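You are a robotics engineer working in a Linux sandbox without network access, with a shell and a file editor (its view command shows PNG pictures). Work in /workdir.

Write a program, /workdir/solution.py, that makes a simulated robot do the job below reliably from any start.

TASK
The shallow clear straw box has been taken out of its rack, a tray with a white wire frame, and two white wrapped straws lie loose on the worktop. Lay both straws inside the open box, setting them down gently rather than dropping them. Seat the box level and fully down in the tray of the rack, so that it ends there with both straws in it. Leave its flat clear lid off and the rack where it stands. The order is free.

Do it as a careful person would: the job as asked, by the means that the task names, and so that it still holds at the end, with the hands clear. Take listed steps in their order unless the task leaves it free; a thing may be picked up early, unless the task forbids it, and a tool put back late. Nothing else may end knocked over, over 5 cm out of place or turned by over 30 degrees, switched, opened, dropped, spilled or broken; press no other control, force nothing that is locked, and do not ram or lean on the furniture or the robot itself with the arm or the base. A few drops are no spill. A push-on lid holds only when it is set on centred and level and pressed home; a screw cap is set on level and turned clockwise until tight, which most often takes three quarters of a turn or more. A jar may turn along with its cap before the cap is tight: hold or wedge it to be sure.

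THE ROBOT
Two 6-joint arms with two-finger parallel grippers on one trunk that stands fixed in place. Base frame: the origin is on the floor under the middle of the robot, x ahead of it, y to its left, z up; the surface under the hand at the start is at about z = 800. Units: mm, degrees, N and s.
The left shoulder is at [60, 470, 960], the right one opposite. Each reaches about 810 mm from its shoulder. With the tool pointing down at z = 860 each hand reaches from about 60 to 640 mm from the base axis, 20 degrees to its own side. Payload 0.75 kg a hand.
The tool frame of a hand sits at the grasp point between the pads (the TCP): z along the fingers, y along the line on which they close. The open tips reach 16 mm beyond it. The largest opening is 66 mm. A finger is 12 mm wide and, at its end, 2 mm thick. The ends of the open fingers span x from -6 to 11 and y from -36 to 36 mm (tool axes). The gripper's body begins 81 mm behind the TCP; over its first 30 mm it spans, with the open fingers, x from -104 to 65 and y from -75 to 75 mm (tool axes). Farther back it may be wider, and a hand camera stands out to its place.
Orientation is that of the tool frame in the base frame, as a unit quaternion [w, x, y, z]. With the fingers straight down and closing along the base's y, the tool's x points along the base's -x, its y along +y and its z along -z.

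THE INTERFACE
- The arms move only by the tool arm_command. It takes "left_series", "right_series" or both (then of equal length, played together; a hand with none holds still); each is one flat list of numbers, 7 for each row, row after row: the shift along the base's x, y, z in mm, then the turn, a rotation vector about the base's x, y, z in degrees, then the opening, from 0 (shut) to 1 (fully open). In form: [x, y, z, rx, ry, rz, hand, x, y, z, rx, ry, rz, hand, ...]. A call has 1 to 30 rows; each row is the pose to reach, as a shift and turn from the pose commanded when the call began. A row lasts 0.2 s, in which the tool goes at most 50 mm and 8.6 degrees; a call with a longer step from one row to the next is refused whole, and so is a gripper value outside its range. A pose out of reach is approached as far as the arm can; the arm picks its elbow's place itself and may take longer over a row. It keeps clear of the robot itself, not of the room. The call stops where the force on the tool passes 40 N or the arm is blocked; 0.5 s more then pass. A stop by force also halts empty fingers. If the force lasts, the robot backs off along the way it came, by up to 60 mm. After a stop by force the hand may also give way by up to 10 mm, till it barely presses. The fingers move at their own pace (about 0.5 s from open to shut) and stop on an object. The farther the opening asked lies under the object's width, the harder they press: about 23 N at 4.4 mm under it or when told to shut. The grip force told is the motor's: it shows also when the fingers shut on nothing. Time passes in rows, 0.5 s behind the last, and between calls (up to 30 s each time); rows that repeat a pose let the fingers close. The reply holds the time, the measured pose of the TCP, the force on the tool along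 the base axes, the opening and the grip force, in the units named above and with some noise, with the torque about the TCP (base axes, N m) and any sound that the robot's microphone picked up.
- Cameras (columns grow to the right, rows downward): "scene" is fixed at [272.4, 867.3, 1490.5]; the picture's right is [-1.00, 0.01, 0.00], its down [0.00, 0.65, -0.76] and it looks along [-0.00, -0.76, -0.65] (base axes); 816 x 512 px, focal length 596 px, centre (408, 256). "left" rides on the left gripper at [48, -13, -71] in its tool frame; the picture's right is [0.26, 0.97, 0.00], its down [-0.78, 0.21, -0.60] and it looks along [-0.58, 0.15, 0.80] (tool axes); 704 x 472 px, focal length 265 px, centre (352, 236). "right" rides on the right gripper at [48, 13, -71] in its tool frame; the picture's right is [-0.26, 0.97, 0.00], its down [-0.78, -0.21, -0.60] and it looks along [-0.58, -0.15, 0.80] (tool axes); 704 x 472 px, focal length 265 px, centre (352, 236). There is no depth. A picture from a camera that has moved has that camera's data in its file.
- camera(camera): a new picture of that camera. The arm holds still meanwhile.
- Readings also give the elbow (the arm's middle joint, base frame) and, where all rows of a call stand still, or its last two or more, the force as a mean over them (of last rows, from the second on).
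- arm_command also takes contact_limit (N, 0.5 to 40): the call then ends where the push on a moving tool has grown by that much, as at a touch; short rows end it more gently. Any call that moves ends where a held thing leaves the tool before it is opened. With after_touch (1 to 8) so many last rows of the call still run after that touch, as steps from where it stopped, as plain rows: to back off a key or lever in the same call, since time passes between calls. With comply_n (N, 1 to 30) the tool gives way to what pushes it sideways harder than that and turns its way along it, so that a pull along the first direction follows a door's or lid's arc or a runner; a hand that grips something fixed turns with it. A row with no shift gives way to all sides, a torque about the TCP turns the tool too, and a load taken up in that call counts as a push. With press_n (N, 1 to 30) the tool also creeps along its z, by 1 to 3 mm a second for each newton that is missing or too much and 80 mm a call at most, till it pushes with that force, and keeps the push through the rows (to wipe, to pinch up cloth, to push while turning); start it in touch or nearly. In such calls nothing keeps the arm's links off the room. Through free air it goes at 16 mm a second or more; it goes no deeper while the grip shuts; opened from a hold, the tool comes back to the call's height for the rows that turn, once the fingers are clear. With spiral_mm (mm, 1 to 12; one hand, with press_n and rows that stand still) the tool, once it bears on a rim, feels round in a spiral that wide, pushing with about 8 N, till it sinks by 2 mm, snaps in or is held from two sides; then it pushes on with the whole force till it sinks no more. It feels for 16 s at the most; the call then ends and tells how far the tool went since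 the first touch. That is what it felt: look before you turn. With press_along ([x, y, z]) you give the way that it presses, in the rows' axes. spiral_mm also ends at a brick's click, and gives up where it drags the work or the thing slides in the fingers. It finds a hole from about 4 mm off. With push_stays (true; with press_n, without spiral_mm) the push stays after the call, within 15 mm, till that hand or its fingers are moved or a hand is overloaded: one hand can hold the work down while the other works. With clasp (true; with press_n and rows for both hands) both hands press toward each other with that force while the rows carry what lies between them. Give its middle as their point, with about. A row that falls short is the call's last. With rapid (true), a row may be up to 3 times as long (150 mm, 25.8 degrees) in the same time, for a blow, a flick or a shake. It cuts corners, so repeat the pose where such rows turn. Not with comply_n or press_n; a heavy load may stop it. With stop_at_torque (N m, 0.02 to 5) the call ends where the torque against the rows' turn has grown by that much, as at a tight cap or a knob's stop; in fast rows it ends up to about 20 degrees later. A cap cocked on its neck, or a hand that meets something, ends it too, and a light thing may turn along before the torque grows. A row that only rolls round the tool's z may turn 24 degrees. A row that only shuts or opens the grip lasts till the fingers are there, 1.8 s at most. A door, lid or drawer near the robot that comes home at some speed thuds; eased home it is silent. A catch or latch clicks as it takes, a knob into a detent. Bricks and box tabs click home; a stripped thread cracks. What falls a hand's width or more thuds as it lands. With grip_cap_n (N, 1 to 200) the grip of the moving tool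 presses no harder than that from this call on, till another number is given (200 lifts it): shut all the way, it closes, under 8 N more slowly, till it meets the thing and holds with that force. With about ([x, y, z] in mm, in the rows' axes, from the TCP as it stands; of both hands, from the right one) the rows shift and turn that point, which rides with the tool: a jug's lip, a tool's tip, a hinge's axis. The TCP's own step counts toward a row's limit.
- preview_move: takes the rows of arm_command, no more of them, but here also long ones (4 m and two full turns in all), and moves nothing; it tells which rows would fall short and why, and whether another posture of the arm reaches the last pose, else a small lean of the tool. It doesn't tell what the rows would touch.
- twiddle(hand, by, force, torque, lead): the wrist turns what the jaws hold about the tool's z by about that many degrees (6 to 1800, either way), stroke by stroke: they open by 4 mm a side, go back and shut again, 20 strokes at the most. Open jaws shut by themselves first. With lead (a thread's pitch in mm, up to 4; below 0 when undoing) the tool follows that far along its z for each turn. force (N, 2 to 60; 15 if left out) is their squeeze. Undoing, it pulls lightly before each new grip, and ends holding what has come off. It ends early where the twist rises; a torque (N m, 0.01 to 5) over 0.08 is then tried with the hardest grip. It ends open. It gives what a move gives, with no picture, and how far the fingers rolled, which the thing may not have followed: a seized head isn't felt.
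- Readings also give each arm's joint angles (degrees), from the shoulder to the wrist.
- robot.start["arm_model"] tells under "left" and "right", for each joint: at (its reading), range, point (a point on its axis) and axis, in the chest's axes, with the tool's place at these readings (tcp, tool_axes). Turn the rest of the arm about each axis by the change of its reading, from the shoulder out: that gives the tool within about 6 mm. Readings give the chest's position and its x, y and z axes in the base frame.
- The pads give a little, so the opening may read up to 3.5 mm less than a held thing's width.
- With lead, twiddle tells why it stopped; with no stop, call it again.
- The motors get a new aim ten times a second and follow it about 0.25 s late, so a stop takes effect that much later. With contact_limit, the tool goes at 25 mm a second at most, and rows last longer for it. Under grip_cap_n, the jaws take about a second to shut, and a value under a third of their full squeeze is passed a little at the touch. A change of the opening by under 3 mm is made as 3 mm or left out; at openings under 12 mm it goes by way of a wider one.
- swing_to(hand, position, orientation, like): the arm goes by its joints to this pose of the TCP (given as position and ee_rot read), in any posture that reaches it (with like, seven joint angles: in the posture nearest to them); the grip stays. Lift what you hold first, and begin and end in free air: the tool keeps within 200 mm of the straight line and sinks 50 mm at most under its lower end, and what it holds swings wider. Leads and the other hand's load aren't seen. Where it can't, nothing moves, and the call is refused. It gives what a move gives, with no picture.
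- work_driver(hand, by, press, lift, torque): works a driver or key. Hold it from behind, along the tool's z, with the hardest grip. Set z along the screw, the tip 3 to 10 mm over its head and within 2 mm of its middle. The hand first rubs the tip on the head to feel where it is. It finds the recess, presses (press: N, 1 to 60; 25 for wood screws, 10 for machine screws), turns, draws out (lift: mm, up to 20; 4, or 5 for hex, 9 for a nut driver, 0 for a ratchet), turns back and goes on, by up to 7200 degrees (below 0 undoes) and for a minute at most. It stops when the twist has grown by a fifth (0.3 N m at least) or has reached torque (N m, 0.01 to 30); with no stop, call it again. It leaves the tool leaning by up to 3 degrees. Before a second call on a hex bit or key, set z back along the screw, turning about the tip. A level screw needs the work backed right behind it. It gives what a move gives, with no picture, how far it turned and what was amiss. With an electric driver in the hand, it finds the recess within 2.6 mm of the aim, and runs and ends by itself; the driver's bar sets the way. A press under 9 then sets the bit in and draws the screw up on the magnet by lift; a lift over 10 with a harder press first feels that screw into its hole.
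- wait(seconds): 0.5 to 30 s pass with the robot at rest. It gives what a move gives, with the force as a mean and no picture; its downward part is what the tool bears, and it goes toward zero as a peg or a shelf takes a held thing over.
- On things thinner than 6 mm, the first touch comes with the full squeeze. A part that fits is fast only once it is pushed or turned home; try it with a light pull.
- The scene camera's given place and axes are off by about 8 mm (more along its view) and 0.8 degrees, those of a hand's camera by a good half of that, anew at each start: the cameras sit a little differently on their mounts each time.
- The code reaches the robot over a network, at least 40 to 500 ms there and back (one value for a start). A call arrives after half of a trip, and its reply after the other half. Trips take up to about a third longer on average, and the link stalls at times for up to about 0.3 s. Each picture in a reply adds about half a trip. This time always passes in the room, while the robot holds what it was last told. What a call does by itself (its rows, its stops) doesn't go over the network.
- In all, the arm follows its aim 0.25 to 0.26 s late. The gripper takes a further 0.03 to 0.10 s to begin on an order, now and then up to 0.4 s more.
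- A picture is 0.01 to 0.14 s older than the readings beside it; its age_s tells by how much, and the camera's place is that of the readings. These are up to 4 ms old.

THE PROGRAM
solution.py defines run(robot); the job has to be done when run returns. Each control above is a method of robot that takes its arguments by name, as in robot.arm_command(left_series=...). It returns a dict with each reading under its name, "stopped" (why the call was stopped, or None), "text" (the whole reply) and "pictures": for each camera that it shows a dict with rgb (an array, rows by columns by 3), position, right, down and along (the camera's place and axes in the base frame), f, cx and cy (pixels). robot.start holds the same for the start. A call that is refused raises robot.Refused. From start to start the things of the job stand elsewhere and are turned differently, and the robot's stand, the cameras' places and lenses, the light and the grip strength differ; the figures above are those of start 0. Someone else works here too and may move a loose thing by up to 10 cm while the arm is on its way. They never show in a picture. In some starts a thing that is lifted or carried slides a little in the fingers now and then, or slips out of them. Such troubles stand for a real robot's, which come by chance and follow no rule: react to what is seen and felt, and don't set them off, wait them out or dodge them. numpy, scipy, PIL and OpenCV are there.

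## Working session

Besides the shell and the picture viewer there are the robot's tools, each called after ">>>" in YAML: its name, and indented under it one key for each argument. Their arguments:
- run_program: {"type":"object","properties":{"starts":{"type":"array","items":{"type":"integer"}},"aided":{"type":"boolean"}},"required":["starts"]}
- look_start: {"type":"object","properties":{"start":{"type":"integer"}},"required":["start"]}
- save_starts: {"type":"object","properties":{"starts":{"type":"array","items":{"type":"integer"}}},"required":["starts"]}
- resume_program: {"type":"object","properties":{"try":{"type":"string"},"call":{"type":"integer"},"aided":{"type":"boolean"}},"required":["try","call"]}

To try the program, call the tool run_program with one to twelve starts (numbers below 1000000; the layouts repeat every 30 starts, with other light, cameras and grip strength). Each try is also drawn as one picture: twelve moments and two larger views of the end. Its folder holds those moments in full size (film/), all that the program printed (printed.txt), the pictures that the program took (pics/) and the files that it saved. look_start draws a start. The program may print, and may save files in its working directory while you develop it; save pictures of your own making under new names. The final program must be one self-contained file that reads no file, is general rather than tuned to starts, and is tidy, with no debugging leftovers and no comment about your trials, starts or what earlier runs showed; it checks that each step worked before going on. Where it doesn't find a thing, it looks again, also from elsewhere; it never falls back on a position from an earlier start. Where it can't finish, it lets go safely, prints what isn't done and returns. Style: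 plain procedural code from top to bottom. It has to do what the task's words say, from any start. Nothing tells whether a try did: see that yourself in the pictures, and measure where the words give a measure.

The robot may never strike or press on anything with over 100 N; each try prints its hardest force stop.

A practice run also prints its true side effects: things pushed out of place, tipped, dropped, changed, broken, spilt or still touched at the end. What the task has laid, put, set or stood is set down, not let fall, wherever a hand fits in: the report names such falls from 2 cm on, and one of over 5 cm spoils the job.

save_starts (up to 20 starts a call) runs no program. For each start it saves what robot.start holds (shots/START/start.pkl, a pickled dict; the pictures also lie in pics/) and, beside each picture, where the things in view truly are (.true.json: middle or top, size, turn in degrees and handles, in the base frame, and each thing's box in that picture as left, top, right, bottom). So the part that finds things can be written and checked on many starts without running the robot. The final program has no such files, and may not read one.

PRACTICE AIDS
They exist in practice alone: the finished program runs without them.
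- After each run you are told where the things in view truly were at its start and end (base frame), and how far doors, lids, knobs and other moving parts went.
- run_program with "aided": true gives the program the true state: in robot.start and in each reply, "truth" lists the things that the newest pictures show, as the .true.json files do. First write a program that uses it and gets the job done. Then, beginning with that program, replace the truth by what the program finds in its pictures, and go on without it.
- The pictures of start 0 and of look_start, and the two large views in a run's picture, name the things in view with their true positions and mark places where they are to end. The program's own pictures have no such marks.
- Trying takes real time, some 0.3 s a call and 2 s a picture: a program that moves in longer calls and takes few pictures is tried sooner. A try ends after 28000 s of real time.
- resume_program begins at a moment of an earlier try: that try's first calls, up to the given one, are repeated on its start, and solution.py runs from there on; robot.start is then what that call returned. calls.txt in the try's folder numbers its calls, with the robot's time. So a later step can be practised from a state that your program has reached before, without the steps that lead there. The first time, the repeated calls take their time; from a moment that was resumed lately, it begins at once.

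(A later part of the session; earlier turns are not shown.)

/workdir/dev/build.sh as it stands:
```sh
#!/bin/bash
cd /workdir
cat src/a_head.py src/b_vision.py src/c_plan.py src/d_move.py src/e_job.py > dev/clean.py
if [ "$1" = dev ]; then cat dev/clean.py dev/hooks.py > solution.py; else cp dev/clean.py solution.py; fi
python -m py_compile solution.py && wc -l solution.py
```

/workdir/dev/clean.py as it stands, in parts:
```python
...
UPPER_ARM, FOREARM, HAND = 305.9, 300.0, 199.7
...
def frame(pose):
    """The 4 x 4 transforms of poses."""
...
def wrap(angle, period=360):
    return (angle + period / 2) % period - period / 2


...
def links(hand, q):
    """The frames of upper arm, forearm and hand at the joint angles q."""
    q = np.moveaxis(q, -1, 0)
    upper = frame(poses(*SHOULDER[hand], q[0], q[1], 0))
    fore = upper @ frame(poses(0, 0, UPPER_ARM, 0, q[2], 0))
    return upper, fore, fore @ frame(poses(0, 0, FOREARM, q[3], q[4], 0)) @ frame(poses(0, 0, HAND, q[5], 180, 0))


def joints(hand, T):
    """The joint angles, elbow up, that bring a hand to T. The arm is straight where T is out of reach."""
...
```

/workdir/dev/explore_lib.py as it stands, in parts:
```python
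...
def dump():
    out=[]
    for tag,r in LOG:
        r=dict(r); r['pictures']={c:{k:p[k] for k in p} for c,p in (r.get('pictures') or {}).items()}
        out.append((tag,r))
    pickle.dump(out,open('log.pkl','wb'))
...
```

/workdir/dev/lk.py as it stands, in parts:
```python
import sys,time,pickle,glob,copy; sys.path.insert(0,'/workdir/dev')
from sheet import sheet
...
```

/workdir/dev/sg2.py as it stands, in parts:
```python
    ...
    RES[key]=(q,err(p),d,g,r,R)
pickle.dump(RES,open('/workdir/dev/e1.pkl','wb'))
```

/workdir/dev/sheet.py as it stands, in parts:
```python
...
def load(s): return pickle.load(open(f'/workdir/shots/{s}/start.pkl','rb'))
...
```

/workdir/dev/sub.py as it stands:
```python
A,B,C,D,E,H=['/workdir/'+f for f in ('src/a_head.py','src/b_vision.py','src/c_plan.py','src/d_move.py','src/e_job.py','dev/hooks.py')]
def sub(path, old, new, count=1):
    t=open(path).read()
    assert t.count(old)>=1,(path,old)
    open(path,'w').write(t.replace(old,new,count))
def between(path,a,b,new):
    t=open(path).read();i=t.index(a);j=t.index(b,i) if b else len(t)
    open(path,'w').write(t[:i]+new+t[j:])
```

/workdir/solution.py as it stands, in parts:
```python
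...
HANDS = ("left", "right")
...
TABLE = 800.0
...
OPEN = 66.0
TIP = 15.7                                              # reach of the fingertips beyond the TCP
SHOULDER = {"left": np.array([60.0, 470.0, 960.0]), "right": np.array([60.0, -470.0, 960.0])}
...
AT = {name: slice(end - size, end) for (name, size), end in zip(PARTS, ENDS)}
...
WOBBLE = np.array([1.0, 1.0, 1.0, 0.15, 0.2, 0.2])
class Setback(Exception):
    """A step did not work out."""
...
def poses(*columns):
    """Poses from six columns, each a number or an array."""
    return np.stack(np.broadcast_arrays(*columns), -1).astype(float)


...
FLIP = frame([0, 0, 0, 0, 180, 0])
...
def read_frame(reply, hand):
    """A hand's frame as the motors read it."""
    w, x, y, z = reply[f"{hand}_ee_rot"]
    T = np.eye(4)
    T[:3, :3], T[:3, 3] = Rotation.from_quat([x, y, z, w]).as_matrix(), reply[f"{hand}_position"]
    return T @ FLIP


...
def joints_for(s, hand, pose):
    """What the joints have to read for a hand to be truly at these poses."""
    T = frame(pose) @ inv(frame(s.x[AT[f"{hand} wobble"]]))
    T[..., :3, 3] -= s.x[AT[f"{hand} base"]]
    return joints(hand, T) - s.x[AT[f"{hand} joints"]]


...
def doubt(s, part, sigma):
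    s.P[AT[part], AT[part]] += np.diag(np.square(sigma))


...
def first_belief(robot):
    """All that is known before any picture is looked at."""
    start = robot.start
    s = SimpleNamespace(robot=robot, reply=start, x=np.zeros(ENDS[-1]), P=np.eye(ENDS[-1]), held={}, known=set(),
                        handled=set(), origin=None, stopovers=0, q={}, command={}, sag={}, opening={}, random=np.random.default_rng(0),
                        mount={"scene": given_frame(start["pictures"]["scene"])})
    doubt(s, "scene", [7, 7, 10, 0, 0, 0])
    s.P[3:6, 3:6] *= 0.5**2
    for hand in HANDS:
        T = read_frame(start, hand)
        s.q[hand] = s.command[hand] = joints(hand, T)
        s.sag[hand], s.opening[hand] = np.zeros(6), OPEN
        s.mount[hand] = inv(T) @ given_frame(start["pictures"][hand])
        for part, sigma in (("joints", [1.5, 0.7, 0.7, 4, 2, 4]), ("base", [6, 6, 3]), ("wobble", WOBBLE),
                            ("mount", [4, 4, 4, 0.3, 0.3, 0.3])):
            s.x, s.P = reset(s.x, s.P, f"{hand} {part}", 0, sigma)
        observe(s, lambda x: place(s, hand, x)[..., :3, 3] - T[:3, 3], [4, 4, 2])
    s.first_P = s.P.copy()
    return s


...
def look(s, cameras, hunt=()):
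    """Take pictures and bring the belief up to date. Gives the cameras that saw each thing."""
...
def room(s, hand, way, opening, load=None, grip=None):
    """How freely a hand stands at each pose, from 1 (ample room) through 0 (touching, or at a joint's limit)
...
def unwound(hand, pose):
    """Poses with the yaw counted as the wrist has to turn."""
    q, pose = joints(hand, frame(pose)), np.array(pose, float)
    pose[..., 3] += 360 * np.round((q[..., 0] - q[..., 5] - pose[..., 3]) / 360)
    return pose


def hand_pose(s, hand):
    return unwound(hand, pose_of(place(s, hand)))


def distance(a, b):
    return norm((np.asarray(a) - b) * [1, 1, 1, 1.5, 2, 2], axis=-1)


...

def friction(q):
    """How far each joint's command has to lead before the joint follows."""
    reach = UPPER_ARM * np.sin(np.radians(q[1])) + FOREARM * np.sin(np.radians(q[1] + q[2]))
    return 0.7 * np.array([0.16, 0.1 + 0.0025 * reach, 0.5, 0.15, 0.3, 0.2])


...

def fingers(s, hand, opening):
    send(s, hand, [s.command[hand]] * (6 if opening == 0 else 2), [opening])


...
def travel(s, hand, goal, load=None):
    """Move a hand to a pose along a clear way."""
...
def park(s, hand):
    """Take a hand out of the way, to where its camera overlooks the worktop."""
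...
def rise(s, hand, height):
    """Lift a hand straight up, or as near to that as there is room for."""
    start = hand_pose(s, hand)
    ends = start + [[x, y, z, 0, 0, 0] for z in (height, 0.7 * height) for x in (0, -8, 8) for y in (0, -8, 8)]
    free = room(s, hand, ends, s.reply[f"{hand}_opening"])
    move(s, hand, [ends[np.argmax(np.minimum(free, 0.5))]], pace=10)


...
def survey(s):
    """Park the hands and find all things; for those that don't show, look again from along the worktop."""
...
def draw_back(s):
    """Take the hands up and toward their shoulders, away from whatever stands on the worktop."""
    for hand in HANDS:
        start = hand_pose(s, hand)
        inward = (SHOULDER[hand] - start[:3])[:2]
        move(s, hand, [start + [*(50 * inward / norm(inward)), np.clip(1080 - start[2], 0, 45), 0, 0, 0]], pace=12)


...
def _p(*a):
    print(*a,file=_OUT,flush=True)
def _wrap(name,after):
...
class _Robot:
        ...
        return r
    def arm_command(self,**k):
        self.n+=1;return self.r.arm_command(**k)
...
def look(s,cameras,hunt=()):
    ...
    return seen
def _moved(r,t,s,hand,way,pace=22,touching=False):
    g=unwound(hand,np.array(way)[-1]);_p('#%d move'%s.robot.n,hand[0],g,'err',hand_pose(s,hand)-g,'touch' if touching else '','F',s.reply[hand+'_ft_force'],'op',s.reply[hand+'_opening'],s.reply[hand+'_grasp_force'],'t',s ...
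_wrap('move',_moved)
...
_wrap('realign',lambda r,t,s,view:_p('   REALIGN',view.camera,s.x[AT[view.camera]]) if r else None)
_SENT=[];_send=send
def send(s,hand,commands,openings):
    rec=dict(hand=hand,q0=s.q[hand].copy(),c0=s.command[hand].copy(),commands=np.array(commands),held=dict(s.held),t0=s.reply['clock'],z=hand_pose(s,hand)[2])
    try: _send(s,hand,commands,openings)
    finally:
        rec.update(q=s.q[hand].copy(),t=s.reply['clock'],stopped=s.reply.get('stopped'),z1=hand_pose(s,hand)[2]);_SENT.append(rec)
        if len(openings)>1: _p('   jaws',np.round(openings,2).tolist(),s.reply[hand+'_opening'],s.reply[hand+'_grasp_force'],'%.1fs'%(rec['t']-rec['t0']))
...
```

```bash
cd /workdir && cat > /tmp/a.py <<'E'
import sys; sys.path.insert(0,'/workdir/dev')
from lk import *
from scipy.optimize import least_squares
np.set_printoptions(precision=2)
RES=pickle.load(open('/workdir/dev/e1.pkl','rb'));keys=list(RES)
def levers(q):
    up,fo,h=links('left',q)
    r=lambda a:np.sin(np.radians(a))
    return UPPER_ARM*r(q[:,1])/1000,FOREARM*r(q[:,1]+q[:,2])/1000,h
P=[]
for k in keys:
    q,_,d,g,_,R=RES[k];G=np.array([x['g'] for x in R])
    P.append((k[1],q,d,G,links(k[1],np.array([x['c'] for x in R]))[2],np.array([x['held'] for x in R])))
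def model(p,q,d,G,held):
    e,w,t=G[...,0],G[...,1],G[...,2]
    g1=p[0]*e[:,1]+p[1]*w[:,1]+p[2]*t[:,1]+p[3]
    g2=p[4]*w[:,2]+p[5]*t[:,2]+p[6]
    g3=p[7]*t[:,3];g4=p[8]*t[:,4]+p[9]
    z=0*g1
    sag=np.stack([z,g1,g2,g3,g4,z],1)
    return sag+d*(p[10:16]+np.abs(sag)*np.array([0,p[16],p[17],p[18],p[19],0]))
def res(p,full=False):
    out=[]
    for i,(h,q,d,G,T,held) in enumerate(P):
        o=p[20+6*i:26+6*i];U=T@frame([0,0,0,*o[3:]]);U[:,:3,3]+=o[:3]
        out.append((wrap(joints(h,U)-q)-model(p,q,d,G,held))*(d!=0))
    if full:return out
    return np.r_[np.concatenate(out).ravel(),.01*p[:20],p[[3,6,9]]*3]
p=least_squares(res,np.r_[-1,-1,-1,0,-1,-1,0,-1,-1,0,[.2]*10,np.zeros(6*len(P))],loss='soft_l1',f_scale=.2).x
print('g1',p[:4],'g2',p[4:7],'g3',p[7],'g4',p[8:10],'fr',p[10:16],'load',p[16:20])
for i,r in enumerate(res(p,True)):
    d=P[i][2];print(keys[i],p[20+6*i:26+6*i],'rms',np.sqrt((r**2).sum(0)/(d!=0).sum(0)),'dir bias',(r*d).sum(0)/(d!=0).sum(0))
i=keys.index(('024_start19','right'));r=res(p,True)[i]
for a,b,c,h in zip(P[i][1],r,P[i][2],P[i][5]):print(a.round(),b,c.astype(int),h)
E
python /tmp/a.py
```

```text
g1 [-0.82 -1.41 -1.   -0.03] g2 [-1.43 -0.08 -0.02] g3 -5.177538238372689 g4 [-3.74  0.03] fr [0.13 0.34 0.44 0.11 0.24 0.15] load [ 0.62 -0.01  0.25 -0.6 ]
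('/024_start0', 'left') [ 0.    0.73  4.03  0.06 -0.61 -0.41] rms [0.07 0.21 0.18 0.09 0.17 0.15] dir bias [-0.01 -0.11 -0.01 -0.02 -0.04 -0.02]
('/024_start2', 'left') [-0.85  0.48  6.29 -0.07 -0.67 -0.77] rms [0.2  0.2  0.16 0.12 0.13 0.26] dir bias [ 0.   -0.15 -0.08 -0.03 -0.01 -0.02]
('/024_start3', 'left') [-0.23  0.27  7.42  0.   -0.86 -0.71] rms [0.13 0.14 0.14 0.1  0.17 0.19] dir bias [ 0.01  0.08  0.01 -0.02  0.03  0.  ]
('/024_start7', 'left') [-1.1   0.83  6.2   0.13 -0.62 -0.83] rms [0.16 0.12 0.17 0.06 0.16 0.21] dir bias [ 0.05  0.04 -0.05  0.01 -0.03  0.04]
('022_start15', 'left') [-0.44  1.04  8.66 -0.   -0.7  -1.07] rms [0.15 0.1  0.12 0.15 0.14 0.23] dir bias [-0.04 -0.02  0.   -0.02  0.01 -0.  ]
('023_start15', 'left') [-0.24  0.88  8.25  0.05 -0.7  -1.07] rms [0.08 0.06 0.11 0.09 0.13 0.11] dir bias [-0.05 -0.02  0.05  0.01 -0.02  0.05]
('023_start15', 'right') [-0.87 -0.65  6.88  0.03 -0.71  0.76] rms [0.14 0.09 0.16 0.11 0.22 0.14] dir bias [ 0.04 -0.01 -0.01 -0.   -0.05 -0.05]
('024_start19', 'left') [ 0.12 -0.    7.74  0.04 -0.73 -0.87] rms [0.21 0.17 0.19 0.14 0.17 0.22] dir bias [-0.02 -0.07 -0.06  0.04 -0.    0.  ]
('024_start19', 'right') [-0.11 -0.19 11.47  0.03 -0.82  1.22] rms [0.21 0.11 0.21 0.17 0.14 0.23] dir bias [0.03 0.01 0.1  0.08 0.   0.04]
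('024_start22', 'left') [ 0.54  0.83  7.87  0.14 -0.79 -0.82] rms [0.22 0.26 0.35 0.14 0.25 0.29] dir bias [ 0.04  0.05 -0.    0.02 -0.02 -0.02]
[ 55.  31.  50.   0. 100.  55.] [ 0.    0.04  0.09 -0.   -0.12 -0.  ] [ 0 -1  1  0  1  0] False
[  9. -29. 107.  12.  92. -44.] [-0.15 -0.15  0.21  0.24  0.12 -0.23] [-1 -1  1  1  1 -1] False
[  58.   50.   32.   -5.  101. -120.] [-0.07 -0.03  0.22  0.06 -0.18 -0.06] [ 1  1 -1 -1  1 -1] False
[  58.   43.   69.   -3.   70. -119.] [ 0.    0.   -0.    0.01  0.08  0.  ] [ 0  0  1  1 -1  0] False
[  58.   46.   67.   -3.   70. -119.] [-0.    0.13 -0.03  0.   -0.    0.  ] [ 0  1 -1  0  0  0] False
[  58.   46.   67.   -3.   70. -119.] [-0.  0. -0.  0. -0. -0.] [0 0 0 0 0 0] False
[ 54.  19. 107.   0.  54. -12.] [-0.18 -0.    0.21 -0.    0.01  0.26] [-1  0  1  0 -1  1] True
[ 54.  20. 106.  -2.  56.  -9.] [-0.    0.   -0.   -0.01 -0.19  0.38] [ 0  0  0 -1  1  1] True
[ 55.  21. 106.  -2.  56.  -9.] [-0.  0. -0.  0. -0. -0.] [0 0 0 0 0 0] True
[ 56.  20. 106.  -4.  57.  -7.] [ 0.02 -0.    0.   -0.02  0.   -0.1 ] [ 1  0  0 -1  0  1] True
[ 56.  19. 106.  -5.  57.  -7.] [ 0. -0.  0.  0.  0. -0.] [0 0 0 0 0 0] True
[ 56.  19. 106.  -5.  56.  -5.] [-0.   -0.   -0.    0.   -0.   -0.14] [0 0 0 0 0 1] True
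[ 56.  20. 107.  -5.  54.  -5.] [-0.    0.    0.   -0.   -0.37 -0.  ] [ 0  0  0  0 -1  0] True
[ 56.  21. 107.  -5.  53.  -6.] [-0.  0.  0. -0. -0. -0.] [0 0 0 0 0 0] True
[ 56.  22. 108.  -5.  51.  -5.] [-0.   0.   0.  -0.  -0.1  0. ] [ 0  0  0  0 -1  0] True
[ 56.  22. 108.  -5.  51.  -5.] [-0.  0.  0. -0. -0.  0.] [0 0 0 0 0 0] True
[ 56.  20. 107.  -5.  54.  -6.] [-0.   -0.   -0.    0.    0.15 -0.  ] [0 0 0 0 1 0] False
[55. 10. 90. -4. 82. 40.] [ 0.04  0.19 -0.27  0.    0.03 -0.14] [-1 -1 -1  1  1  1] False
[ 11. -27. 107.   9.  93. -43.] [ 0.33  0.05  0.    0.08 -0.04  0.25] [-1 -1  0  1  1 -1] False
[ 41.  22.  69.  -4.  96. -12.] [ 0.07  0.25 -0.54  0.09  0.19 -0.02] [ 1  1 -1 -1  1  1] False
[ 12. -28. 107.   8.  92. -42.] [ 0.1  -0.1   0.22  0.08 -0.19  0.27] [-1 -1  1  1  1 -1] False
[ 39.  23.  66.  -2. 100.   6.] [-0.15 -0.03 -0.23  0.    0.03 -0.11] [ 1  1 -1  0  1  1] False
[ 12. -28. 108.   8.  92. -42.] [-0.6  -0.02 -0.05  0.52  0.05 -0.64] [-1 -1  1  1  1 -1] False
[ 46.   6.  96.  -2.  82. -18.] [ 0.17 -0.13 -0.03 -0.03  0.02 -0.05] [ 1  1 -1 -1 -1  1] False
[ 13. -28. 108.   7.  92. -41.] [-0.01 -0.08  0.    0.23 -0.12  0.08] [-1 -1  0  1  1 -1] False
[ 48.   8.  94.  -3.  83. -17.] [ 0.16  0.08 -0.09 -0.05  0.    0.11] [ 1  1 -1 -1  0  1] False
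[ 55.  20. 105.  -2.  57.  -9.] [-0.01 -0.1   0.01 -0.05 -0.06  0.09] [ 1  1  1  1 -1  1] False
[ 55.  22. 106.  -2.  54.  -8.] [-0.    0.    0.   -0.    0.05  0.  ] [ 0  0  0  0 -1  0] False
[ 25. -12. 141.  -2.  54. -55.] [-0.01  0.02 -0.15  0.   -0.   -0.02] [-1 -1  1  0  0 -1] True
[ 26. -11. 142.  -2.  52. -55.] [0.   0.   0.   0.   0.11 0.  ] [ 0  0  0  0 -1  0] True
[ 25. -11. 142.  -2.  53. -55.] [ 0.23 -0.   -0.    0.    0.    0.  ] [-1  0  0  0  0  0] True
[ 25. -11. 141.  -2.  53. -55.] [ 0. -0. -0.  0.  0. -0.] [0 0 0 0 0 0] True
[ 25.  -9. 143.  -2.  48. -55.] [-0.    0.    0.    0.    0.08 -0.  ] [ 0  0  0  0 -1  0] True
[ 25.  -9. 143.  -2.  48. -55.] [ 0.  0.  0.  0.  0. -0.] [0 0 0 0 0 0] True
[ 25. -11. 142.  -2.  53. -55.] [ 0.    0.09 -0.16 -0.    0.14  0.  ] [ 0 -1 -1  0  1  0] False
```

```bash
cd /workdir && cp -r src src_v2 && cat > /tmp/e.py <<'E'
import sys; sys.path.insert(0,'/workdir/dev')
from sub import *
between(D,'def friction(q):','def fingers(', '''def command_for(s, hand, q, lead=0):
    """The command that brings the joints to q against their sag and friction. lead is 1 or -1 for a joint
    on its way up or down, and 0 for one at rest."""
    upper, fore = UPPER_ARM * np.sin(np.radians(q[1])), FOREARM * np.sin(np.radians(q[1] + q[2]))
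    sag = np.array([0, 0.0032 * upper + 0.0024 * fore, 0.0015 * fore, 0, 0, 0])
    friction = np.array([0.13, 0.34 + 0.62 * abs(sag[1]), 0.44, 0.11, 0.24, 0.15])
    return q - sag + lead * friction + ((1 - lead) * s.trim[hand][0] + (1 + lead) * s.trim[hand][1]) / 2


def take_in(s, hand, reply):
    """Take in the readings after a hand's move. An arm's wobble is forgotten as its posture changes."""
    s.reply = reply
    for arm in HANDS:
        q, part = joints(arm, read_frame(reply, arm)), AT[f"{arm} wobble"]
        kept = np.exp(-norm((q - s.q[arm]) / [40, 40, 40, 80, 80, 160]))
        s.q[arm] = q
        s.x[part] *= kept
        s.P[part] *= kept
        s.P[:, part] *= kept
        doubt(s, f"{arm} wobble", WOBBLE * np.sqrt(1 - kept**2))
    if reply["stopped"]:
        s.command[hand] = s.q[hand]
        raise Setback(f"the {hand} arm was stopped: {reply['stopped']}")


def swing(s, hand, pose):
    """Move a hand by its joints to a pose close by. This works from a straight elbow too, and fixes the
    commanded pose, from which all rows count."""
    command = command_for(s, hand, joints_for(s, hand, pose))
    T = links(hand, command)[2] @ FLIP
    reply = s.robot.swing_to(hand=hand, position=T[:3, 3].tolist(), like=s.reply[f"{hand}_joint angles"],
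                             orientation=np.roll(Rotation.from_matrix(T[:3, :3]).as_quat(), 1).tolist())
    s.command[hand] = command
    take_in(s, hand, reply)


def send(s, hand, commands, openings):
    """Play joint commands as rows of arm_command. The last opening holds from then on."""
    chain = [s.command[hand]]
    for q in commands:
        step = inv(links(hand, chain[-1])[2]) @ links(hand, q)[2]
        parts = max(norm(step[:3, 3]) / 45, np.degrees(Rotation.from_matrix(step[:3, :3]).magnitude()) / 7.8)
        chain += list(np.linspace(chain[-1], q, int(parts) + 2)[1:])
    openings = np.r_[openings, [openings[-1]] * len(chain)]
    s.opening[hand] = openings[-1]
    for first in range(1, len(chain), 30):
        T = links(hand, np.array(chain[first - 1:first + 30]))[2]
        turns = Rotation.from_matrix(T[1:, :3, :3] @ T[0, :3, :3].T).as_rotvec(degrees=True)
        rows = np.c_[T[1:, :3, 3] - T[0, :3, 3], turns, openings[first - 1:][:len(turns)] / OPEN]
        reply = s.robot.arm_command(**{f"{hand}_series": rows.ravel().tolist()})
        s.command[hand] = chain[first - 1 + len(rows)]
        take_in(s, hand, reply)


def leads(s, hand, aims):
    """Which way each joint is going at each of these aims, from -1 to 1."""
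    found = [np.zeros(6)]
    for step in np.diff(aims, axis=0, prepend=[s.q[hand]]):
        found.append(np.clip(found[-1] + step / 0.2, -1, 1))
    return found[1:]


def move(s, hand, way, pace=22.0):
    """Move a hand through poses in free air, pace mm in a row, and ease the push off at the end.
    What each joint misses by trims its later commands in that direction."""
    way = unwound(hand, np.vstack([hand_pose(s, hand), way]))
    legs = np.diff(way, axis=0)
    marks = np.cumsum(np.r_[0, np.maximum(norm(legs[:, :3], axis=1), 3.5 * norm(legs[:, 3:], axis=1)) + 1e-6])
    count = int(marks[-1] / pace) + 3
    steps = np.cumsum(np.min([np.ones(count), np.arange(1, count + 1) / 2, np.arange(count, 0, -1) / 3], 0))
    aims = joints_for(s, hand, np.stack([np.interp(steps / steps[-1] * marks[-1], marks, column) for column in way.T], 1))
    going = leads(s, hand, aims)
    commands = [command_for(s, hand, q, lead) for q, lead in zip(aims, going)]
    send(s, hand, commands + [commands[-1]] * 2 + [command_for(s, hand, aims[-1])], [s.opening[hand]])
    if distance(way[-1], hand_pose(s, hand)) > 30:
        swing(s, hand, hand_pose(s, hand))
        raise Setback(f"the {hand} arm does not get where it is sent")
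    s.trim[hand] += 0.35 * np.clip(aims[-1] - s.q[hand], -0.5, 0.5) * [1 - going[-1], 1 + going[-1]]


def settle(s, hand, pose, tolerance=2.0):
    """Move to a pose close by, and correct until the hand is there."""
    for _ in range(3):
        if distance(unwound(hand, pose), hand_pose(s, hand)) > tolerance:
            move(s, hand, [pose], pace=10)


def touch_down(s, hand, pose):
    """Lower a hand in small steps toward a pose and a little beyond, until it meets something, and take
    the push off again. Tells whether it met anything."""
    depths = np.arange(pose[2] - hand_pose(s, hand)[2] + 4, 9, 1.5)
    aims = joints_for(s, hand, pose - poses(0, 0, depths, 0, 0, 0))
    lags, met = [], False
    for depth, q, lead in zip(depths, aims, leads(s, hand, aims)):
        send(s, hand, [command_for(s, hand, q, lead)], [s.opening[hand]])
        lags.append(hand_pose(s, hand)[2] - pose[2] + depth)
        met = lags[-1] > min(lags[-4:]) + 2
        if met:
            break
    send(s, hand, [command_for(s, hand, s.q[hand])], [s.opening[hand]])
    return met


''')
sub(A,'sag={}','trim={}')
sub(A,'s.sag[hand], s.opening[hand] = np.zeros(6), OPEN','s.trim[hand], s.opening[hand] = np.zeros((2, 6)), OPEN')
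sub(E,'''        move(s, hand, [start + [*(50 * inward / norm(inward)), np.clip(1080 - start[2], 0, 45), 0, 0, 0]], pace=12)''','''        swing(s, hand, start + [*(50 * inward / norm(inward)), np.clip(1080 - start[2], 0, 45), 0, 0, 0])''')
sub(H,"def _moved(r,t,s,hand,way,pace=22,touching=False):","def _moved(r,t,s,hand,way,pace=22):")
sub(H,"'touch' if touching else '',","")
sub(H,"""    def arm_command(self,**k):""","""    def swing_to(self,**k):
        self.n+=1;return self.r.swing_to(**k)
    def arm_command(self,**k):""")
sub(H,"_SENT=[];","""_wrap('swing',lambda r,t,s,hand,pose:_moved(r,t,s,hand,[pose]))
_touch=touch_down
def touch_down(s,hand,pose):
    k=len(_SENT);r=_touch(s,hand,pose)
    _p('#%d touch'%s.robot.n,hand[0],pose,r,'z',np.array([x['z1']-pose[2] for x in _SENT[k:]]),'Fz',np.array([x['F'][2] for x in _SENT[k:]]),'err',hand_pose(s,hand)-unwound(hand,pose))
    return r
_SENT=[];""")
sub(H,"z1=hand_pose(s,hand)[2])","z1=hand_pose(s,hand)[2],F=s.reply[hand+'_ft_force'])")
E
python /tmp/e.py && cat > dev/ex4.py <<'E'

def run(robot):
    robot=_Robot(robot)
    s=first_belief(robot)
    try:
        draw_back(s)
        survey(s)
        for hand,spots in (('left',[(300,430,0,0),(480,420,30,0),(540,250,-40,-15),(260,300,-100,15)]),('right',[(260,-400,0,0),(400,-400,60,0)])):
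            for x,y,yaw,tilt in spots:
                pose=unwound(hand,np.array([x,y,TABLE+TIP,yaw,tilt,0.]))
                if room(s,hand,pose[None],30)[0]<0.3: _p('skip',pose);continue
                travel(s,hand,pose+[0,0,45,0,0,0])
                look(s,[hand,'scene'])
                fingers(s,hand,30)
                settle(s,hand,pose+[0,0,27,0,0,0])
                settle(s,hand,pose+[0,0,12,0,0,0])
                touch_down(s,hand,pose)
                move(s,hand,[pose+[0,0,20,0,0,0]],pace=8)
                move(s,hand,[pose+[0,0,45,0,0,0]],pace=8)
                touch_down(s,hand,pose+[0,0,30,0,0,0])
                rise(s,hand,60)
                fingers(s,hand,OPEN)
            park(s,hand)
    finally: pickle.dump(_LOG,open('looks.pkl','wb'));pickle.dump(_SENT,open('sent.pkl','wb'))
E
dev/build.sh dev && cat dev/ex4.py >> solution.py
```

```text
1261 solution.py
```

>>> run_program:
  starts: [0,3]
  aided: true

```text
start 0: the program crashed; ended at 13 s after 4 calls; force stops 0; side effects: none; picture: runs/025_start0/film.png
truly, at the start (base frame, mm): wrapped straw middle [271.0, 240.0, 803.0], turned -58.0 degrees; clear straw box middle [450.0, 151.0, 820.0], turned -177.0 degrees; wrapped straw middle [439.0, 387.0, 803.0], turned -169.0 degrees; cup rack top [443.0, -75.0, 804.0], turned -100.0 degrees; cup rack middle [464.0, -79.0, 904.0], turned -100.0 degrees; bottle cap middle [616.0, 491.0, 917.0], turned -30.0 degrees; bottle cap middle [671.0, 449.0, 954.0], turned -20.0 degrees
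truly, at the end (base frame, mm): wrapped straw middle [271.0, 240.0, 803.0], turned -58.0 degrees; clear straw box middle [450.0, 151.0, 820.0], turned -177.0 degrees; wrapped straw middle [439.0, 387.0, 803.0], turned -169.0 degrees; cup rack top [443.0, -75.0, 804.0], turned -100.0 degrees; blue colander middle [651.0, -396.0, 860.0], turned -90.0 degrees; cup rack middle [464.0, -79.0, 904.0], turned -100.0 degrees; bottle cap middle [616.0, 491.0, 917.0], turned -30.0 degrees
Traceback (most recent call last):
  File "solution.py", line 1268, in run
    survey(s)
    ~~~~~~^^^
  File "solution.py", line 1004, in survey
    park(s, hand)
    ~~~~^^^^^^^^^
  File "solution.py", line 950, in park
    travel(s, hand, pose)
    ~~~~~~^^^^^^^^^^^^^^^
  File "solution.py", line 941, in travel
    return move(s, hand, way, pace=22 if least > 0.7 else 12)
  File "solution.py", line 1194, in g
    try: r=f(*a,**k)
           ~^^^^^^^^
  File "solution.py", line 884, in move
    send(s, hand, commands + [commands[-1]] * 2 + [command_for(s, hand, aims[-1])], [s.opening[hand]])
    ~~~~^^^^^^^^^^^^^^^^^^^^^^^^^^^^^^^^^^^^^^^^^^^^^^^^^^^^^^^^^^^^^^^^^^^^^^^^^^^^^^^^^^^^^^^^^^^^^^
  File "solution.py", line 1254, in send
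    try: _send(s,hand,commands,openings)
         ~~~~~^^^^^^^^^^^^^^^^^^^^^^^^^^
  File "solution.py", line 862, in send
    take_in(s, hand, reply)
    ~~~~~~~^^^^^^^^^^^^^^^^
  File "solution.py", line 833, in take_in
    raise Setback(f"the {hand} arm was stopped: {reply['stopped']}")
<run_path>.Setback: the right arm was stopped: stopped in row 25 (right hand): the arm was blocked; the commanded pose is now the measured one

start 3: the program ran to its end; ended at 225 s after 181 calls; force stops 0; side effects: none; picture: runs/025_start3/film.png
truly, at the start (base frame, mm): wrapped straw middle [420.0, 160.0, 803.0], turned 71.0 degrees; clear straw box middle [400.0, 40.0, 820.0], turned -90.0 degrees; wrapped straw middle [332.0, 272.0, 803.0], turned 120.0 degrees; cup rack top [400.0, -134.0, 804.0], turned -104.0 degrees; cup rack middle [421.0, -139.0, 904.0], turned -104.0 degrees; bottle cap middle [616.0, 441.0, 917.0], turned -30.0 degrees; bottle cap middle [671.0, 399.0, 954.0], turned -20.0 degrees; sesame oil bottle middle [616.0, 441.0, 870.0], turned -30.0 degrees; bottle cap middle [663.0, 456.0, 930.0], turned -50.0 degrees; vinegar bottle middle [671.0, 399.0, 880.0], turned -20.0 degrees; bottle cap middle [731.0, 413.0, 981.0], turned 2.0 degrees; chilli oil bottle middle [663.0, 456.0, 877.0], turned -50.0 degrees; bottle cap middle [711.0, 481.0, 1035.0], turned -10.0 degrees; oyster sauce bottle middle [731.0, 413.0, 897.0], turned 2.0 degrees; soy sauce bottle middle [711.0, 481.0, 930.0], turned -10.0 degrees; turntable tray middle [691.0, 478.0, 820.0], turned to -0.0 degrees (shut 0.0, open 360.0)
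truly, at the end (base frame, mm): wrapped straw middle [420.0, 160.0, 803.0], turned 71.0 degrees; clear straw box middle [400.0, 40.0, 820.0], turned -90.0 degrees; wrapped straw middle [332.0, 272.0, 803.0], turned 120.0 degrees; cup rack top [400.0, -134.0, 804.0], turned -104.0 degrees; straw box lid middle [330.0, -550.0, 802.0], turned -90.0 degrees; cup rack middle [421.0, -139.0, 904.0], turned -104.0 degrees; bottle cap middle [616.0, 441.0, 917.0], turned -30.0 degrees; glove box middle [450.0, 650.0, 821.0], turned -90.0 degrees; sesame oil bottle middle [616.0, 441.0, 870.0], turned -30.0 degrees
truly, parts that move: turntable tray turns from 0 (shut) to 360 (open) degrees: -0 at the start, -0 to -0 on the way, -0 at the end; left sink cupboard door turns from 0 (shut) to 108 (open) degrees: 0 at the start, 0 to 0 on the way, 0 at the end; right sink cupboard door turns from 0 (shut) to 108 (open) degrees: 0 at the start, 0 to 0 on the way, 0 at the end; top right unit drawer slides from 0 (shut) to 273 (open) mm: 0 at the start, 0 to 0 on the way, 0 at the end; second right unit drawer slides from 0 (shut) to 273 (open) mm: 0 at the start, 0 to 0 on the way, 0 at the end
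```

```bash
cd /workdir && cut -c1-260 runs/025_start0/trace.txt; cat > /tmp/a.py <<'E'
import sys; sys.path.insert(0,'/workdir/dev')
from lk import *
S=pickle.load(open('/workdir/runs/025_start0/sent.pkl','rb'))
for r in S[:6]:
    print(r['hand'],'q0',r['q0'],'c0',r['c0'],'-> cmd',r['commands'][-1],'q',r['q'],len(r['commands']),r['stopped'])
E
python /tmp/a.py; grep -v "^     " runs/025_start3/trace.txt | cut -c1-300
```

```text
#1 move l [ 273.3  307.5 1134.4   -0.1    0.5    0.3] err [ 4.2 -2.8  0.2 -0.  -0.1  0. ] F [10.3, -6.3, 7.9] op 66.0 0.0 t 1.0
#2 move r [ 327.1  -55.  1071.2    0.1    0.    -0. ] err [ 12.7  19.5 -11.8  -0.1   1.1  -1.9] F [3.6, 6.3, -3.1] op 66.0 0.1 t 2.8
#3 move l [ 230.  400. 1090.  -55.  -15.    0.] err [ 1.1  0.9  0.  -0.2  0.   0.2] F [1.1, -2.5, -1.7] op 66.0 0.1 t 6.5
   ! move Setback('the right arm was stopped: stopped in row 25 (right hand): the arm was blocked; the commanded pose is now the measured one')
left q0 [-37.3  -3.3  80.2   0.1 103.8 -37.2] c0 [-37.3  -4.7  80.4  -0.  103.9 -37.2] -> cmd [-11.1 -29.9 108.3 -10.3  90.   42.9] q [-10.9 -29.5 108.6 -10.3  90.   43.3] 15 None
right q0 [ 57.2  55.5   9.4   0.  117.2  57.2] c0 [ 57.2  40.9  31.   -0.  106.3  57.1] -> cmd [ 11.1 -29.9 108.3  10.3  90.  -42.9] q [ 20.9  39.   10.6  10.6 116.8 -25.4] 25 stopped in row 25 (right hand): the arm was blocked; the commanded pose is now the measured one
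#1 move l [ 351.1  272.2 1080.    -0.1    0.6    0.5] err [ 4.6 -3.2 -3.5  0.   0.3  0.1] F [15.3, -8.4, 6.8] op 66.1 0.0 t 0.9
#2 move r [ 259.7 -105.1 1087.6   -0.     0.3   -0.7] err [ 1.8  3.1 -4.8 -0.   0.3 -0.6] F [8.8, 17.1, 8.1] op 66.1 0.1 t 2.1
#3 move l [ 230.  400. 1090.  -55.  -15.    0.] err [ 1.  -1.1 -0.5 -0.1  0.1  0. ] F [1.2, -2.7, -3.0] op 66.1 0.1 t 5.7
#4 move r [ 230. -400. 1090.   55.  -15.    0.] err [ 0.2 -0.9  0.   0.1  0.3 -0.1] F [1.6, -0.2, 0.9] op 66.1 0.1 t 10.0
#7 LOOK 0 ['scene', 'left', 'right'] hunt ['rack', 'box', 'first straw', 'second straw'] 16.8s
#8 move l [300.  430.  860.7   0.    0.    0. ] err [-0.2  0.2  0.8  0.2  0.1 -0.2] F [-5.4, 1.2, -3.4] op 66.1 0.1 t 29.6
#10 LOOK 1 ['left', 'scene'] hunt [] 0.2s
#11 fingers l 30 -> 30.1 0.0 [300.2 430.2 861.7   0.2   0.   -0.3]
#12 move l [300.  430.  842.7   0.    0.    0. ] err [ 0.1  0.1  0.2  0.  -0.1  0.2] F [-4.2, -0.4, -3.5] op 30.1 0.0 t 33.2
#13 move l [300.  430.  827.7   0.    0.    0. ] err [ 0.6  0.2 -0.4 -0.1 -0.   0. ] F [4.8, -1.5, -2.3] op 30.1 0.0 t 35.2
#22 touch l [300.  430.  815.7   0.    0.    0. ] True z [ 7.8  5.6  3.6  3.   1.6 -0.3 -0.7 -0.8 -0.6] Fz [ 7.8  8.9  7.5  7.8  7.1  9.4 19.  19.7  0.5] err [ 0.2  0.2 -0.6 -0.2 -0.1 -0.1]
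#23 move l [300.  430.  835.7   0.    0.    0. ] err [-0.5  0.6 -0.3 -0.   0.1 -0.1] F [0.0, -0.7, -2.1] op 30.1 0.2 t 44.3
#24 move l [300.  430.  860.7   0.    0.    0. ] err [ 0.9  0.1  0.5  0.2 -0.1 -0. ] F [4.4, -1.0, -1.3] op 30.1 0.0 t 46.7
#39 touch l [300.  430.  845.7   0.    0.    0. ] False z [11.7  9.3  8.9  7.   5.   4.1  2.8  0.8 -1.1 -2.4 -3.3 -4.3 -5.5 -7.2 -7.2] Fz [ 6.8  7.5  7.   9.1  7.8  7.   7.9  8.3  7.5  7.2  7.8  8.1  8.   7.9 -4.1] err [-0.7 -0.8 -7.2 -0.3  0.4 -0.2]
#40 move l [299.3 429.2 898.5  -0.3   0.4  -0.2] err [ 0.7 -0.2  0.3 -0.1 -0.1  0.2] F [3.5, -0.8, 0.0] op 30.1 0.1 t 61.4
#41 fingers l 66.0 -> 66.1 0.0 [300.  429.  898.8  -0.4   0.3  -0. ]
#42 move l [480.  420.  860.7  30.    0.    0. ] err [-0.1  0.9 -1.2  0.1  0.3  0.3] F [2.6, 0.3, -1.1] op 66.1 0.1 t 66.0
#44 LOOK 2 ['left', 'scene'] hunt [] 0.2s
#45 fingers l 30 -> 30.1 0.0 [480.3 419.8 859.9  30.2   0.2   0. ]
#46 move l [480.  420.  842.7  30.    0.    0. ] err [ 0.5 -0.3  0.9  0.2 -0.1 -0.1] F [6.4, 0.0, 0.1] op 30.1 0.1 t 69.5
#47 move l [480.  420.  827.7  30.    0.    0. ] err [ 0.3 -0.3  0.7 -0.3 -0.  -0.2] F [6.4, -0.8, -0.7] op 30.1 0.0 t 71.5
#57 touch l [480.  420.  815.7  30.    0.    0. ] True z [ 8.8  5.5  5.3  3.3  2.3  0.8  0.3 -0.3 -0.4 -0.3] Fz [ 4.2  4.5  5.4  5.6  6.3  5.7  5.7  9.9 14.2  1.2] err [ 0.5 -0.7 -0.3  0.2  0.  -0.2]
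#58 move l [480.  420.  835.7  30.    0.    0. ] err [ 0.4 -0.5  0.7 -0.1 -0.  -0.1] F [-0.8, -1.0, -1.5] op 30.1 0.2 t 81.6
#59 move l [480.  420.  860.7  30.    0.    0. ] err [-0.2 -0.6 -1.6  0.1  0.2  0. ] F [7.2, -0.6, -0.5] op 30.1 0.1 t 84.0
#73 touch l [480.  420.  845.7  30.    0.    0. ] False z [ 9.7  8.3  7.   5.2  3.5  1.8  0.4 -1.2 -3.2 -4.2 -6.2 -7.  -8.6 -8.7] Fz [ 6.3  6.1  6.4  5.6  5.7  6.6  5.7  6.4  5.7  5.6  5.9  6.2  6.2 -1.7] err [ 0.2  0.4 -8.7  0.  -0.4  0.2]
#74 move l [480.2 420.4 897.   30.   -0.4   0.2] err [-0.8 -0.5  0.3  0.1 -0.1  0.1] F [-9.0, 1.2, -4.4] op 30.1 0.1 t 97.7
#75 fingers l 66.0 -> 66.1 0.1 [479.5 420.8 897.6  30.   -0.6   0.5]
skip [540.  250.  815.7 -40.  -15.    0. ]
#76 move l [ 260.   300.   860.7 -100.    15.     0. ] err [ 0.1 -0.2 -0.8 -0.  -0.2  0. ] F [-2.4, 2.7, -3.7] op 66.1 0.0 t 104.9
#78 LOOK 3 ['left', 'scene'] hunt [] 0.4s
#79 fingers l 30 -> 30.1 0.1 [260.1 302.4 860.  -99.6  14.8  -0.6]
#80 move l [ 260.   300.   842.7 -100.    15.     0. ] err [ 1.1 -0.5  0.6  0.1  0.  -0.1] F [0.4, -1.7, -2.1] op 30.1 0.0 t 108.7
#81 move l [ 260.   300.   827.7 -100.    15.     0. ] err [ 0.9 -1.3  0.4  0.2  0.   0.1] F [2.0, -1.2, -2.3] op 30.1 0.1 t 110.7
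#90 touch l [ 260.   300.   815.7 -100.    15.     0. ] True z [9.4 6.7 5.3 4.  2.7 1.6 0.3 0.2 0.3] Fz [ 6.8  6.3  7.   8.3  7.   7.7  7.8 17.2  1.8] err [-0.6  1.5  0.3  0.1 -0.1  0.1]
#91 move l [ 260.   300.   835.7 -100.    15.     0. ] err [-0.1 -1.  -0.8  0.  -0.   0. ] F [2.0, -1.1, -2.6] op 30.1 0.1 t 119.9
#92 move l [ 260.   300.   860.7 -100.    15.     0. ] err [-0.3  0.6  0.9  0.2 -0.1  0.1] F [0.2, 1.8, -3.0] op 30.1 0.0 t 122.3
#107 touch l [ 260.   300.   845.7 -100.    15.     0. ] False z [11.8 10.3  9.1  6.8  5.7  3.7  2.6  0.7 -0.7 -2.1 -3.3 -5.2 -6.4 -8.5 -8.1] Fz [ 4.1  5.4  5.8  7.5  7.5  7.   7.7  6.3  6.9  8.1  7.1  7.2  8.3  7.8 -2. ] err [-1.5  1.  -8.1 -0.   0.1 -0.3]
#108 move l [ 258.5  301.   897.6 -100.    15.1   -0.3] err [ 1.  -0.7 -0.2 -0.3 -0.  -0.1] F [3.0, -4.5, 0.3] op 30.1 0.0 t 137.0
#109 fingers l 66.0 -> 66.1 0.1 [ 259.5  300.3  897.3 -100.3   15.    -0.3]
#110 move l [ 230.  400. 1090.  -55.  -15.    0.] err [-0.1 -0.8 -2.5  0.1  0.3 -0.3] F [-1.1, 0.1, -6.2] op 66.1 0.0 t 141.7
#111 move r [ 260.  -400.   860.7    0.     0.     0. ] err [-0.7  0.   0.2 -0.2  0.3  0.1] F [-1.4, 0.0, -2.4] op 66.1 0.1 t 145.5
#113 LOOK 4 ['right', 'scene'] hunt [] 0.2s
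#114 fingers r 30 -> 30.1 0.1 [ 259.5 -400.1  861.    -0.2    0.1   -0.1]
#115 move r [ 260.  -400.   842.7    0.     0.     0. ] err [-0.9  0.5 -0.6 -0.2  0.2 -0. ] F [5.3, 2.5, -2.2] op 30.1 0.1 t 149.1
#116 move r [ 260.  -400.   827.7    0.     0.     0. ] err [-0.3 -0.  -0.2  0.3  0.1 -0.1] F [-2.4, -0.6, -5.5] op 30.1 0.1 t 151.3
#125 touch r [ 260.  -400.   815.7    0.     0.     0. ] True z [ 7.7  6.3  5.   2.9  1.6 -0.3 -1.1 -1.1 -1.2] Fz [ 8.3  7.9  7.3  7.4  7.4  4.1 11.7 21.2  0.1] err [-1.9  0.1 -1.2 -0.1  0.2 -0.1]
#126 move r [ 260.  -400.   835.7    0.     0.     0. ] err [ 1.8  0.4  1.2  0.  -0.4  0.1] F [2.1, 0.9, 1.0] op 30.1 0.1 t 160.6
#127 move r [ 260.  -400.   860.7    0.     0.     0. ] err [ 0.5  0.5 -0.1 -0.1 -0.1  0.1] F [5.3, 1.3, -3.2] op 30.1 0.1 t 162.7
#142 touch r [ 260.  -400.   845.7    0.     0.     0. ] False z [11.9 10.4  9.2  7.3  5.9  4.4  2.8  0.6 -0.6 -1.9 -4.3 -5.5 -7.1 -7.8 -8. ] Fz [ 6.8  7.3  7.2  8.2  8.4  8.4  7.7  8.   8.2  8.1  6.   7.6  7.9  7.  -5.1] err [-0.7 -0.2 -8.   0.  -0.  -0. ]
#143 move r [ 259.3 -400.2  897.7    0.    -0.    -0. ] err [-1.1 -0.3  0.1  0.   0.   0.1] F [2.3, 0.2, -1.4] op 30.1 0.1 t 177.3
#144 fingers r 66.0 -> 66.1 0.0 [ 258.5 -400.3  898.1    0.    -0.1    0.1]
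#145 move r [ 400.  -400.   860.7   60.     0.     0. ] err [0.1 0.2 0.3 0.1 0.1 0.1] F [-2.6, -0.2, -1.5] op 66.1 0.1 t 182.1
#147 LOOK 5 ['right', 'scene'] hunt [] 0.5s
#148 fingers r 30 -> 30.1 0.0 [ 398.8 -395.4  863.1   60.9    0.1   -0.4]
#149 move r [ 400.  -400.   842.7   60.     0.     0. ] err [ 0.7  0.7  3.8  0.1 -0.4 -0.7] F [-6.9, -1.0, 2.4] op 30.1 0.1 t 186.2
#150 move r [ 400.  -400.   842.7   60.     0.     0. ] err [ 2.4  1.2  3.9  0.1 -0.6 -0.6] F [-6.8, -0.5, 3.4] op 30.1 0.1 t 187.9
#151 move r [ 400.  -400.   842.7   60.     0.     0. ] err [ 1.  -0.   1.8  0.  -0.1 -0.5] F [1.3, 0.6, 3.2] op 30.1 0.0 t 189.7
#152 move r [ 400.  -400.   827.7   60.     0.     0. ] err [-2.1 -0.4 -2.5 -0.2  0.2  0.4] F [1.0, 1.0, -2.2] op 30.1 0.0 t 191.7
#153 move r [ 400.  -400.   827.7   60.     0.     0. ] err [ 0.9 -0.2  1.9  0.1 -0.2 -0.2] F [1.4, -0.1, 4.6] op 30.1 0.1 t 193.4
#154 move r [ 400.  -400.   827.7   60.     0.     0. ] err [-1.1 -0.3 -1.9 -0.2  0.4  0.4] F [1.7, 0.1, -0.9] op 30.1 0.0 t 195.2
#161 touch r [ 400.  -400.   815.7   60.     0.     0. ] True z [7.5 4.8 4.2 1.6 1.5 1.5 1.5] Fz [ 8.9  9.4  9.  10.6 14.5 18.2 -0.9] err [0.5 0.5 1.5 0.2 0.  0.1]
#162 move r [ 400.  -400.   835.7   60.     0.     0. ] err [-2.1 -0.3 -2.5 -0.1  0.4  0.5] F [3.5, 1.2, -0.2] op 30.1 0.1 t 202.8
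#163 move r [ 400.  -400.   860.7   60.     0.     0. ] err [-0.4  0.1 -0.1 -0.   0.1  0.2] F [-6.1, -2.3, -3.2] op 30.1 0.0 t 205.3
#178 touch r [ 400.  -400.   845.7   60.     0.     0. ] False z [11.1  9.1  7.4  6.1  4.9  3.   0.6 -0.6 -1.8 -3.4 -5.2 -6.  -8.1 -8.5 -8.4] Fz [ 5.3  6.   7.2  5.9  6.2  4.5  4.9  6.1  5.7  5.5  6.3  5.9  5.7  7.  -3.4] err [ 2.   1.2 -8.4  0.1  0.3 -0. ]
#179 move r [ 402.  -398.8  897.3   60.1    0.3   -0. ] err [ 0.9  1.4  1.   0.2 -0.1 -0.1] F [-3.1, -1.0, -2.3] op 30.1 0.0 t 219.8
#180 fingers r 66.0 -> 66.1 0.1 [ 403.  -397.4  898.4   60.3    0.2   -0.1]
#181 move r [ 230. -400. 1090.   55.  -15.    0.] err [ 1.3  1.1 -1.4 -0.3  0.3  0.1] F [-0.4, -2.6, -9.1] op 66.1 0.0 t 224.9
```

```bash
cd /workdir && cat > dev/ex5.py <<'E'

def run(robot):
    s=first_belief(robot);hand='right'
    start=hand_pose(s,hand);inward=(SHOULDER[hand]-start[:3])[:2]
    pose=start+[*(50*inward/norm(inward)),45,0,0,0]
    q=joints_for(s,hand,pose);T=links(hand,q)[2]@FLIP
    like=[q[0],q[1]-11.3,0,q[2]+11.3,q[3],q[4],q[5]]
    print('like',np.round(like,1),T[:3,3])
    r=robot.swing_to(hand=hand,position=T[:3,3].tolist(),like=[float(v) for v in like],orientation=np.roll(Rotation.from_matrix(T[:3,:3]).as_quat(),1).tolist())
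    print(r['text'][:300],r['right_joint angles'],r['right_position'],r['clock'])
    r=robot.arm_command(right_series=[-10,-10,0,0,0,0,1,-20,-20,0,0,0,0,1,-30,-30,0,0,0,0,1])
    print(r['right_joint angles'],r['right_position'],r['clock'])
E
dev/build.sh && cat dev/ex5.py >> solution.py
```

```text
1181 solution.py
```

>>> run_program:
  starts: [0]
  aided: true

```text
start 0: the program ran to its end; ended at 3 s after 2 calls; force stops 0; side effects: none; picture: runs/026_start0/film.png
truly, at the start (base frame, mm): wrapped straw middle [271.0, 240.0, 803.0], turned -58.0 degrees; clear straw box middle [450.0, 151.0, 820.0], turned -177.0 degrees; wrapped straw middle [439.0, 387.0, 803.0], turned -169.0 degrees; cup rack top [443.0, -75.0, 804.0], turned -100.0 degrees; cup rack middle [464.0, -79.0, 904.0], turned -100.0 degrees; bottle cap middle [616.0, 491.0, 917.0], turned -30.0 degrees; bottle cap middle [671.0, 449.0, 954.0], turned -20.0 degrees
truly, at the end (base frame, mm): wrapped straw middle [271.0, 240.0, 803.0], turned -58.0 degrees; clear straw box middle [450.0, 151.0, 820.0], turned -177.0 degrees; wrapped straw middle [439.0, 387.0, 803.0], turned -169.0 degrees; cup rack top [443.0, -75.0, 804.0], turned -100.0 degrees; cup rack middle [464.0, -79.0, 904.0], turned -100.0 degrees; bottle cap middle [616.0, 491.0, 917.0], turned -30.0 degrees; bottle cap middle [671.0, 449.0, 954.0], turned -20.0 degrees
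like [ 5.730e+01  3.130e+01  0.000e+00  4.260e+01 -1.000e-01  1.067e+02
  5.710e+01] [ 327.04166357  -55.04576589 1068.9       ]
clock: 1.5
left_position: [313.0, 277.2, 1134.5]
left_ee_rot: [-0.004, 0.001, 1.0, 0.003]
left_ft_force: [-3.5, 3.2, -4.4]
left_wrist_torque: [-0.17, -0.32, 0.01]
left_opening: 66.0
left_grasp_force: 0.1
left_joint angles: [37.2, -5.9, 0.0, 82.5, 0.1, 104.1, 37.1]
left_elbow: [83.0, 453.0, 1264.8]
r [57.2, 54.9, 0.0, 1.9, 0.0, 126.6, 57.2] [340.6, -34.0, 1049.0] 1.5
[57.2, 54.8, 0.0, 1.9, 0.0, 126.7, 57.2] [340.8, -34.0, 1049.5] 2.8
```

```bash
cd /workdir && cat > dev/ex5.py <<'E'

def run(robot):
    s=first_belief(robot);hand='right'
    start=hand_pose(s,hand);u=(SHOULDER[hand]-start[:3])[:2];u/=norm(u)
    def rows(*steps): return [float(v) for a,z in steps for v in (a*u[0],a*u[1],z,0,0,0,1)]
    for name,st in dict(up=[(10,10),(30,30),(50,45)],flat=[(10,0),(30,0),(50,0)],d3=[(0,-3),(10,-3),(30,0),(50,20)],d8=[(0,-8),(10,-8),(30,-5),(50,20)],d15=[(0,-15),(10,-15),(30,-5),(50,20)],
        out=[(-10,0),(0,0),(10,0),(30,0),(50,20)],outd=[(-10,-5),(0,-5),(10,-5),(30,0),(50,20)],jump=[(45,0),(50,20)]).items():
        r=robot.preview_move(right_series=rows(*st));print(name,r['text'][:330].replace('\n',' '))
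    pose=np.array([230,-400,1090,55,-15,0.])
    q=joints_for(s,hand,pose);T=links(hand,q)[2]@FLIP
    like=[q[0],q[1]-11.3,0,q[2]+11.3,q[3],q[4],q[5]]
    pose=np.array([280,-130,1090,0,0,0.])
    q=joints_for(s,hand,pose);T=links(hand,q)[2]@FLIP
    like=[q[0],q[1]-11.3,0,q[2]+11.3,q[3],q[4],q[5]]
    r=robot.swing_to(hand=hand,position=T[:3,3].tolist(),like=[float(v) for v in like],orientation=np.roll(Rotation.from_matrix(T[:3,:3]).as_quat(),1).tolist())
    print(r['stopped'],r['right_joint angles'],r['right_position'],r['clock'],r['text'][-300:])
E
dev/build.sh && cat dev/ex5.py >> solution.py
```

```text
1181 solution.py
```

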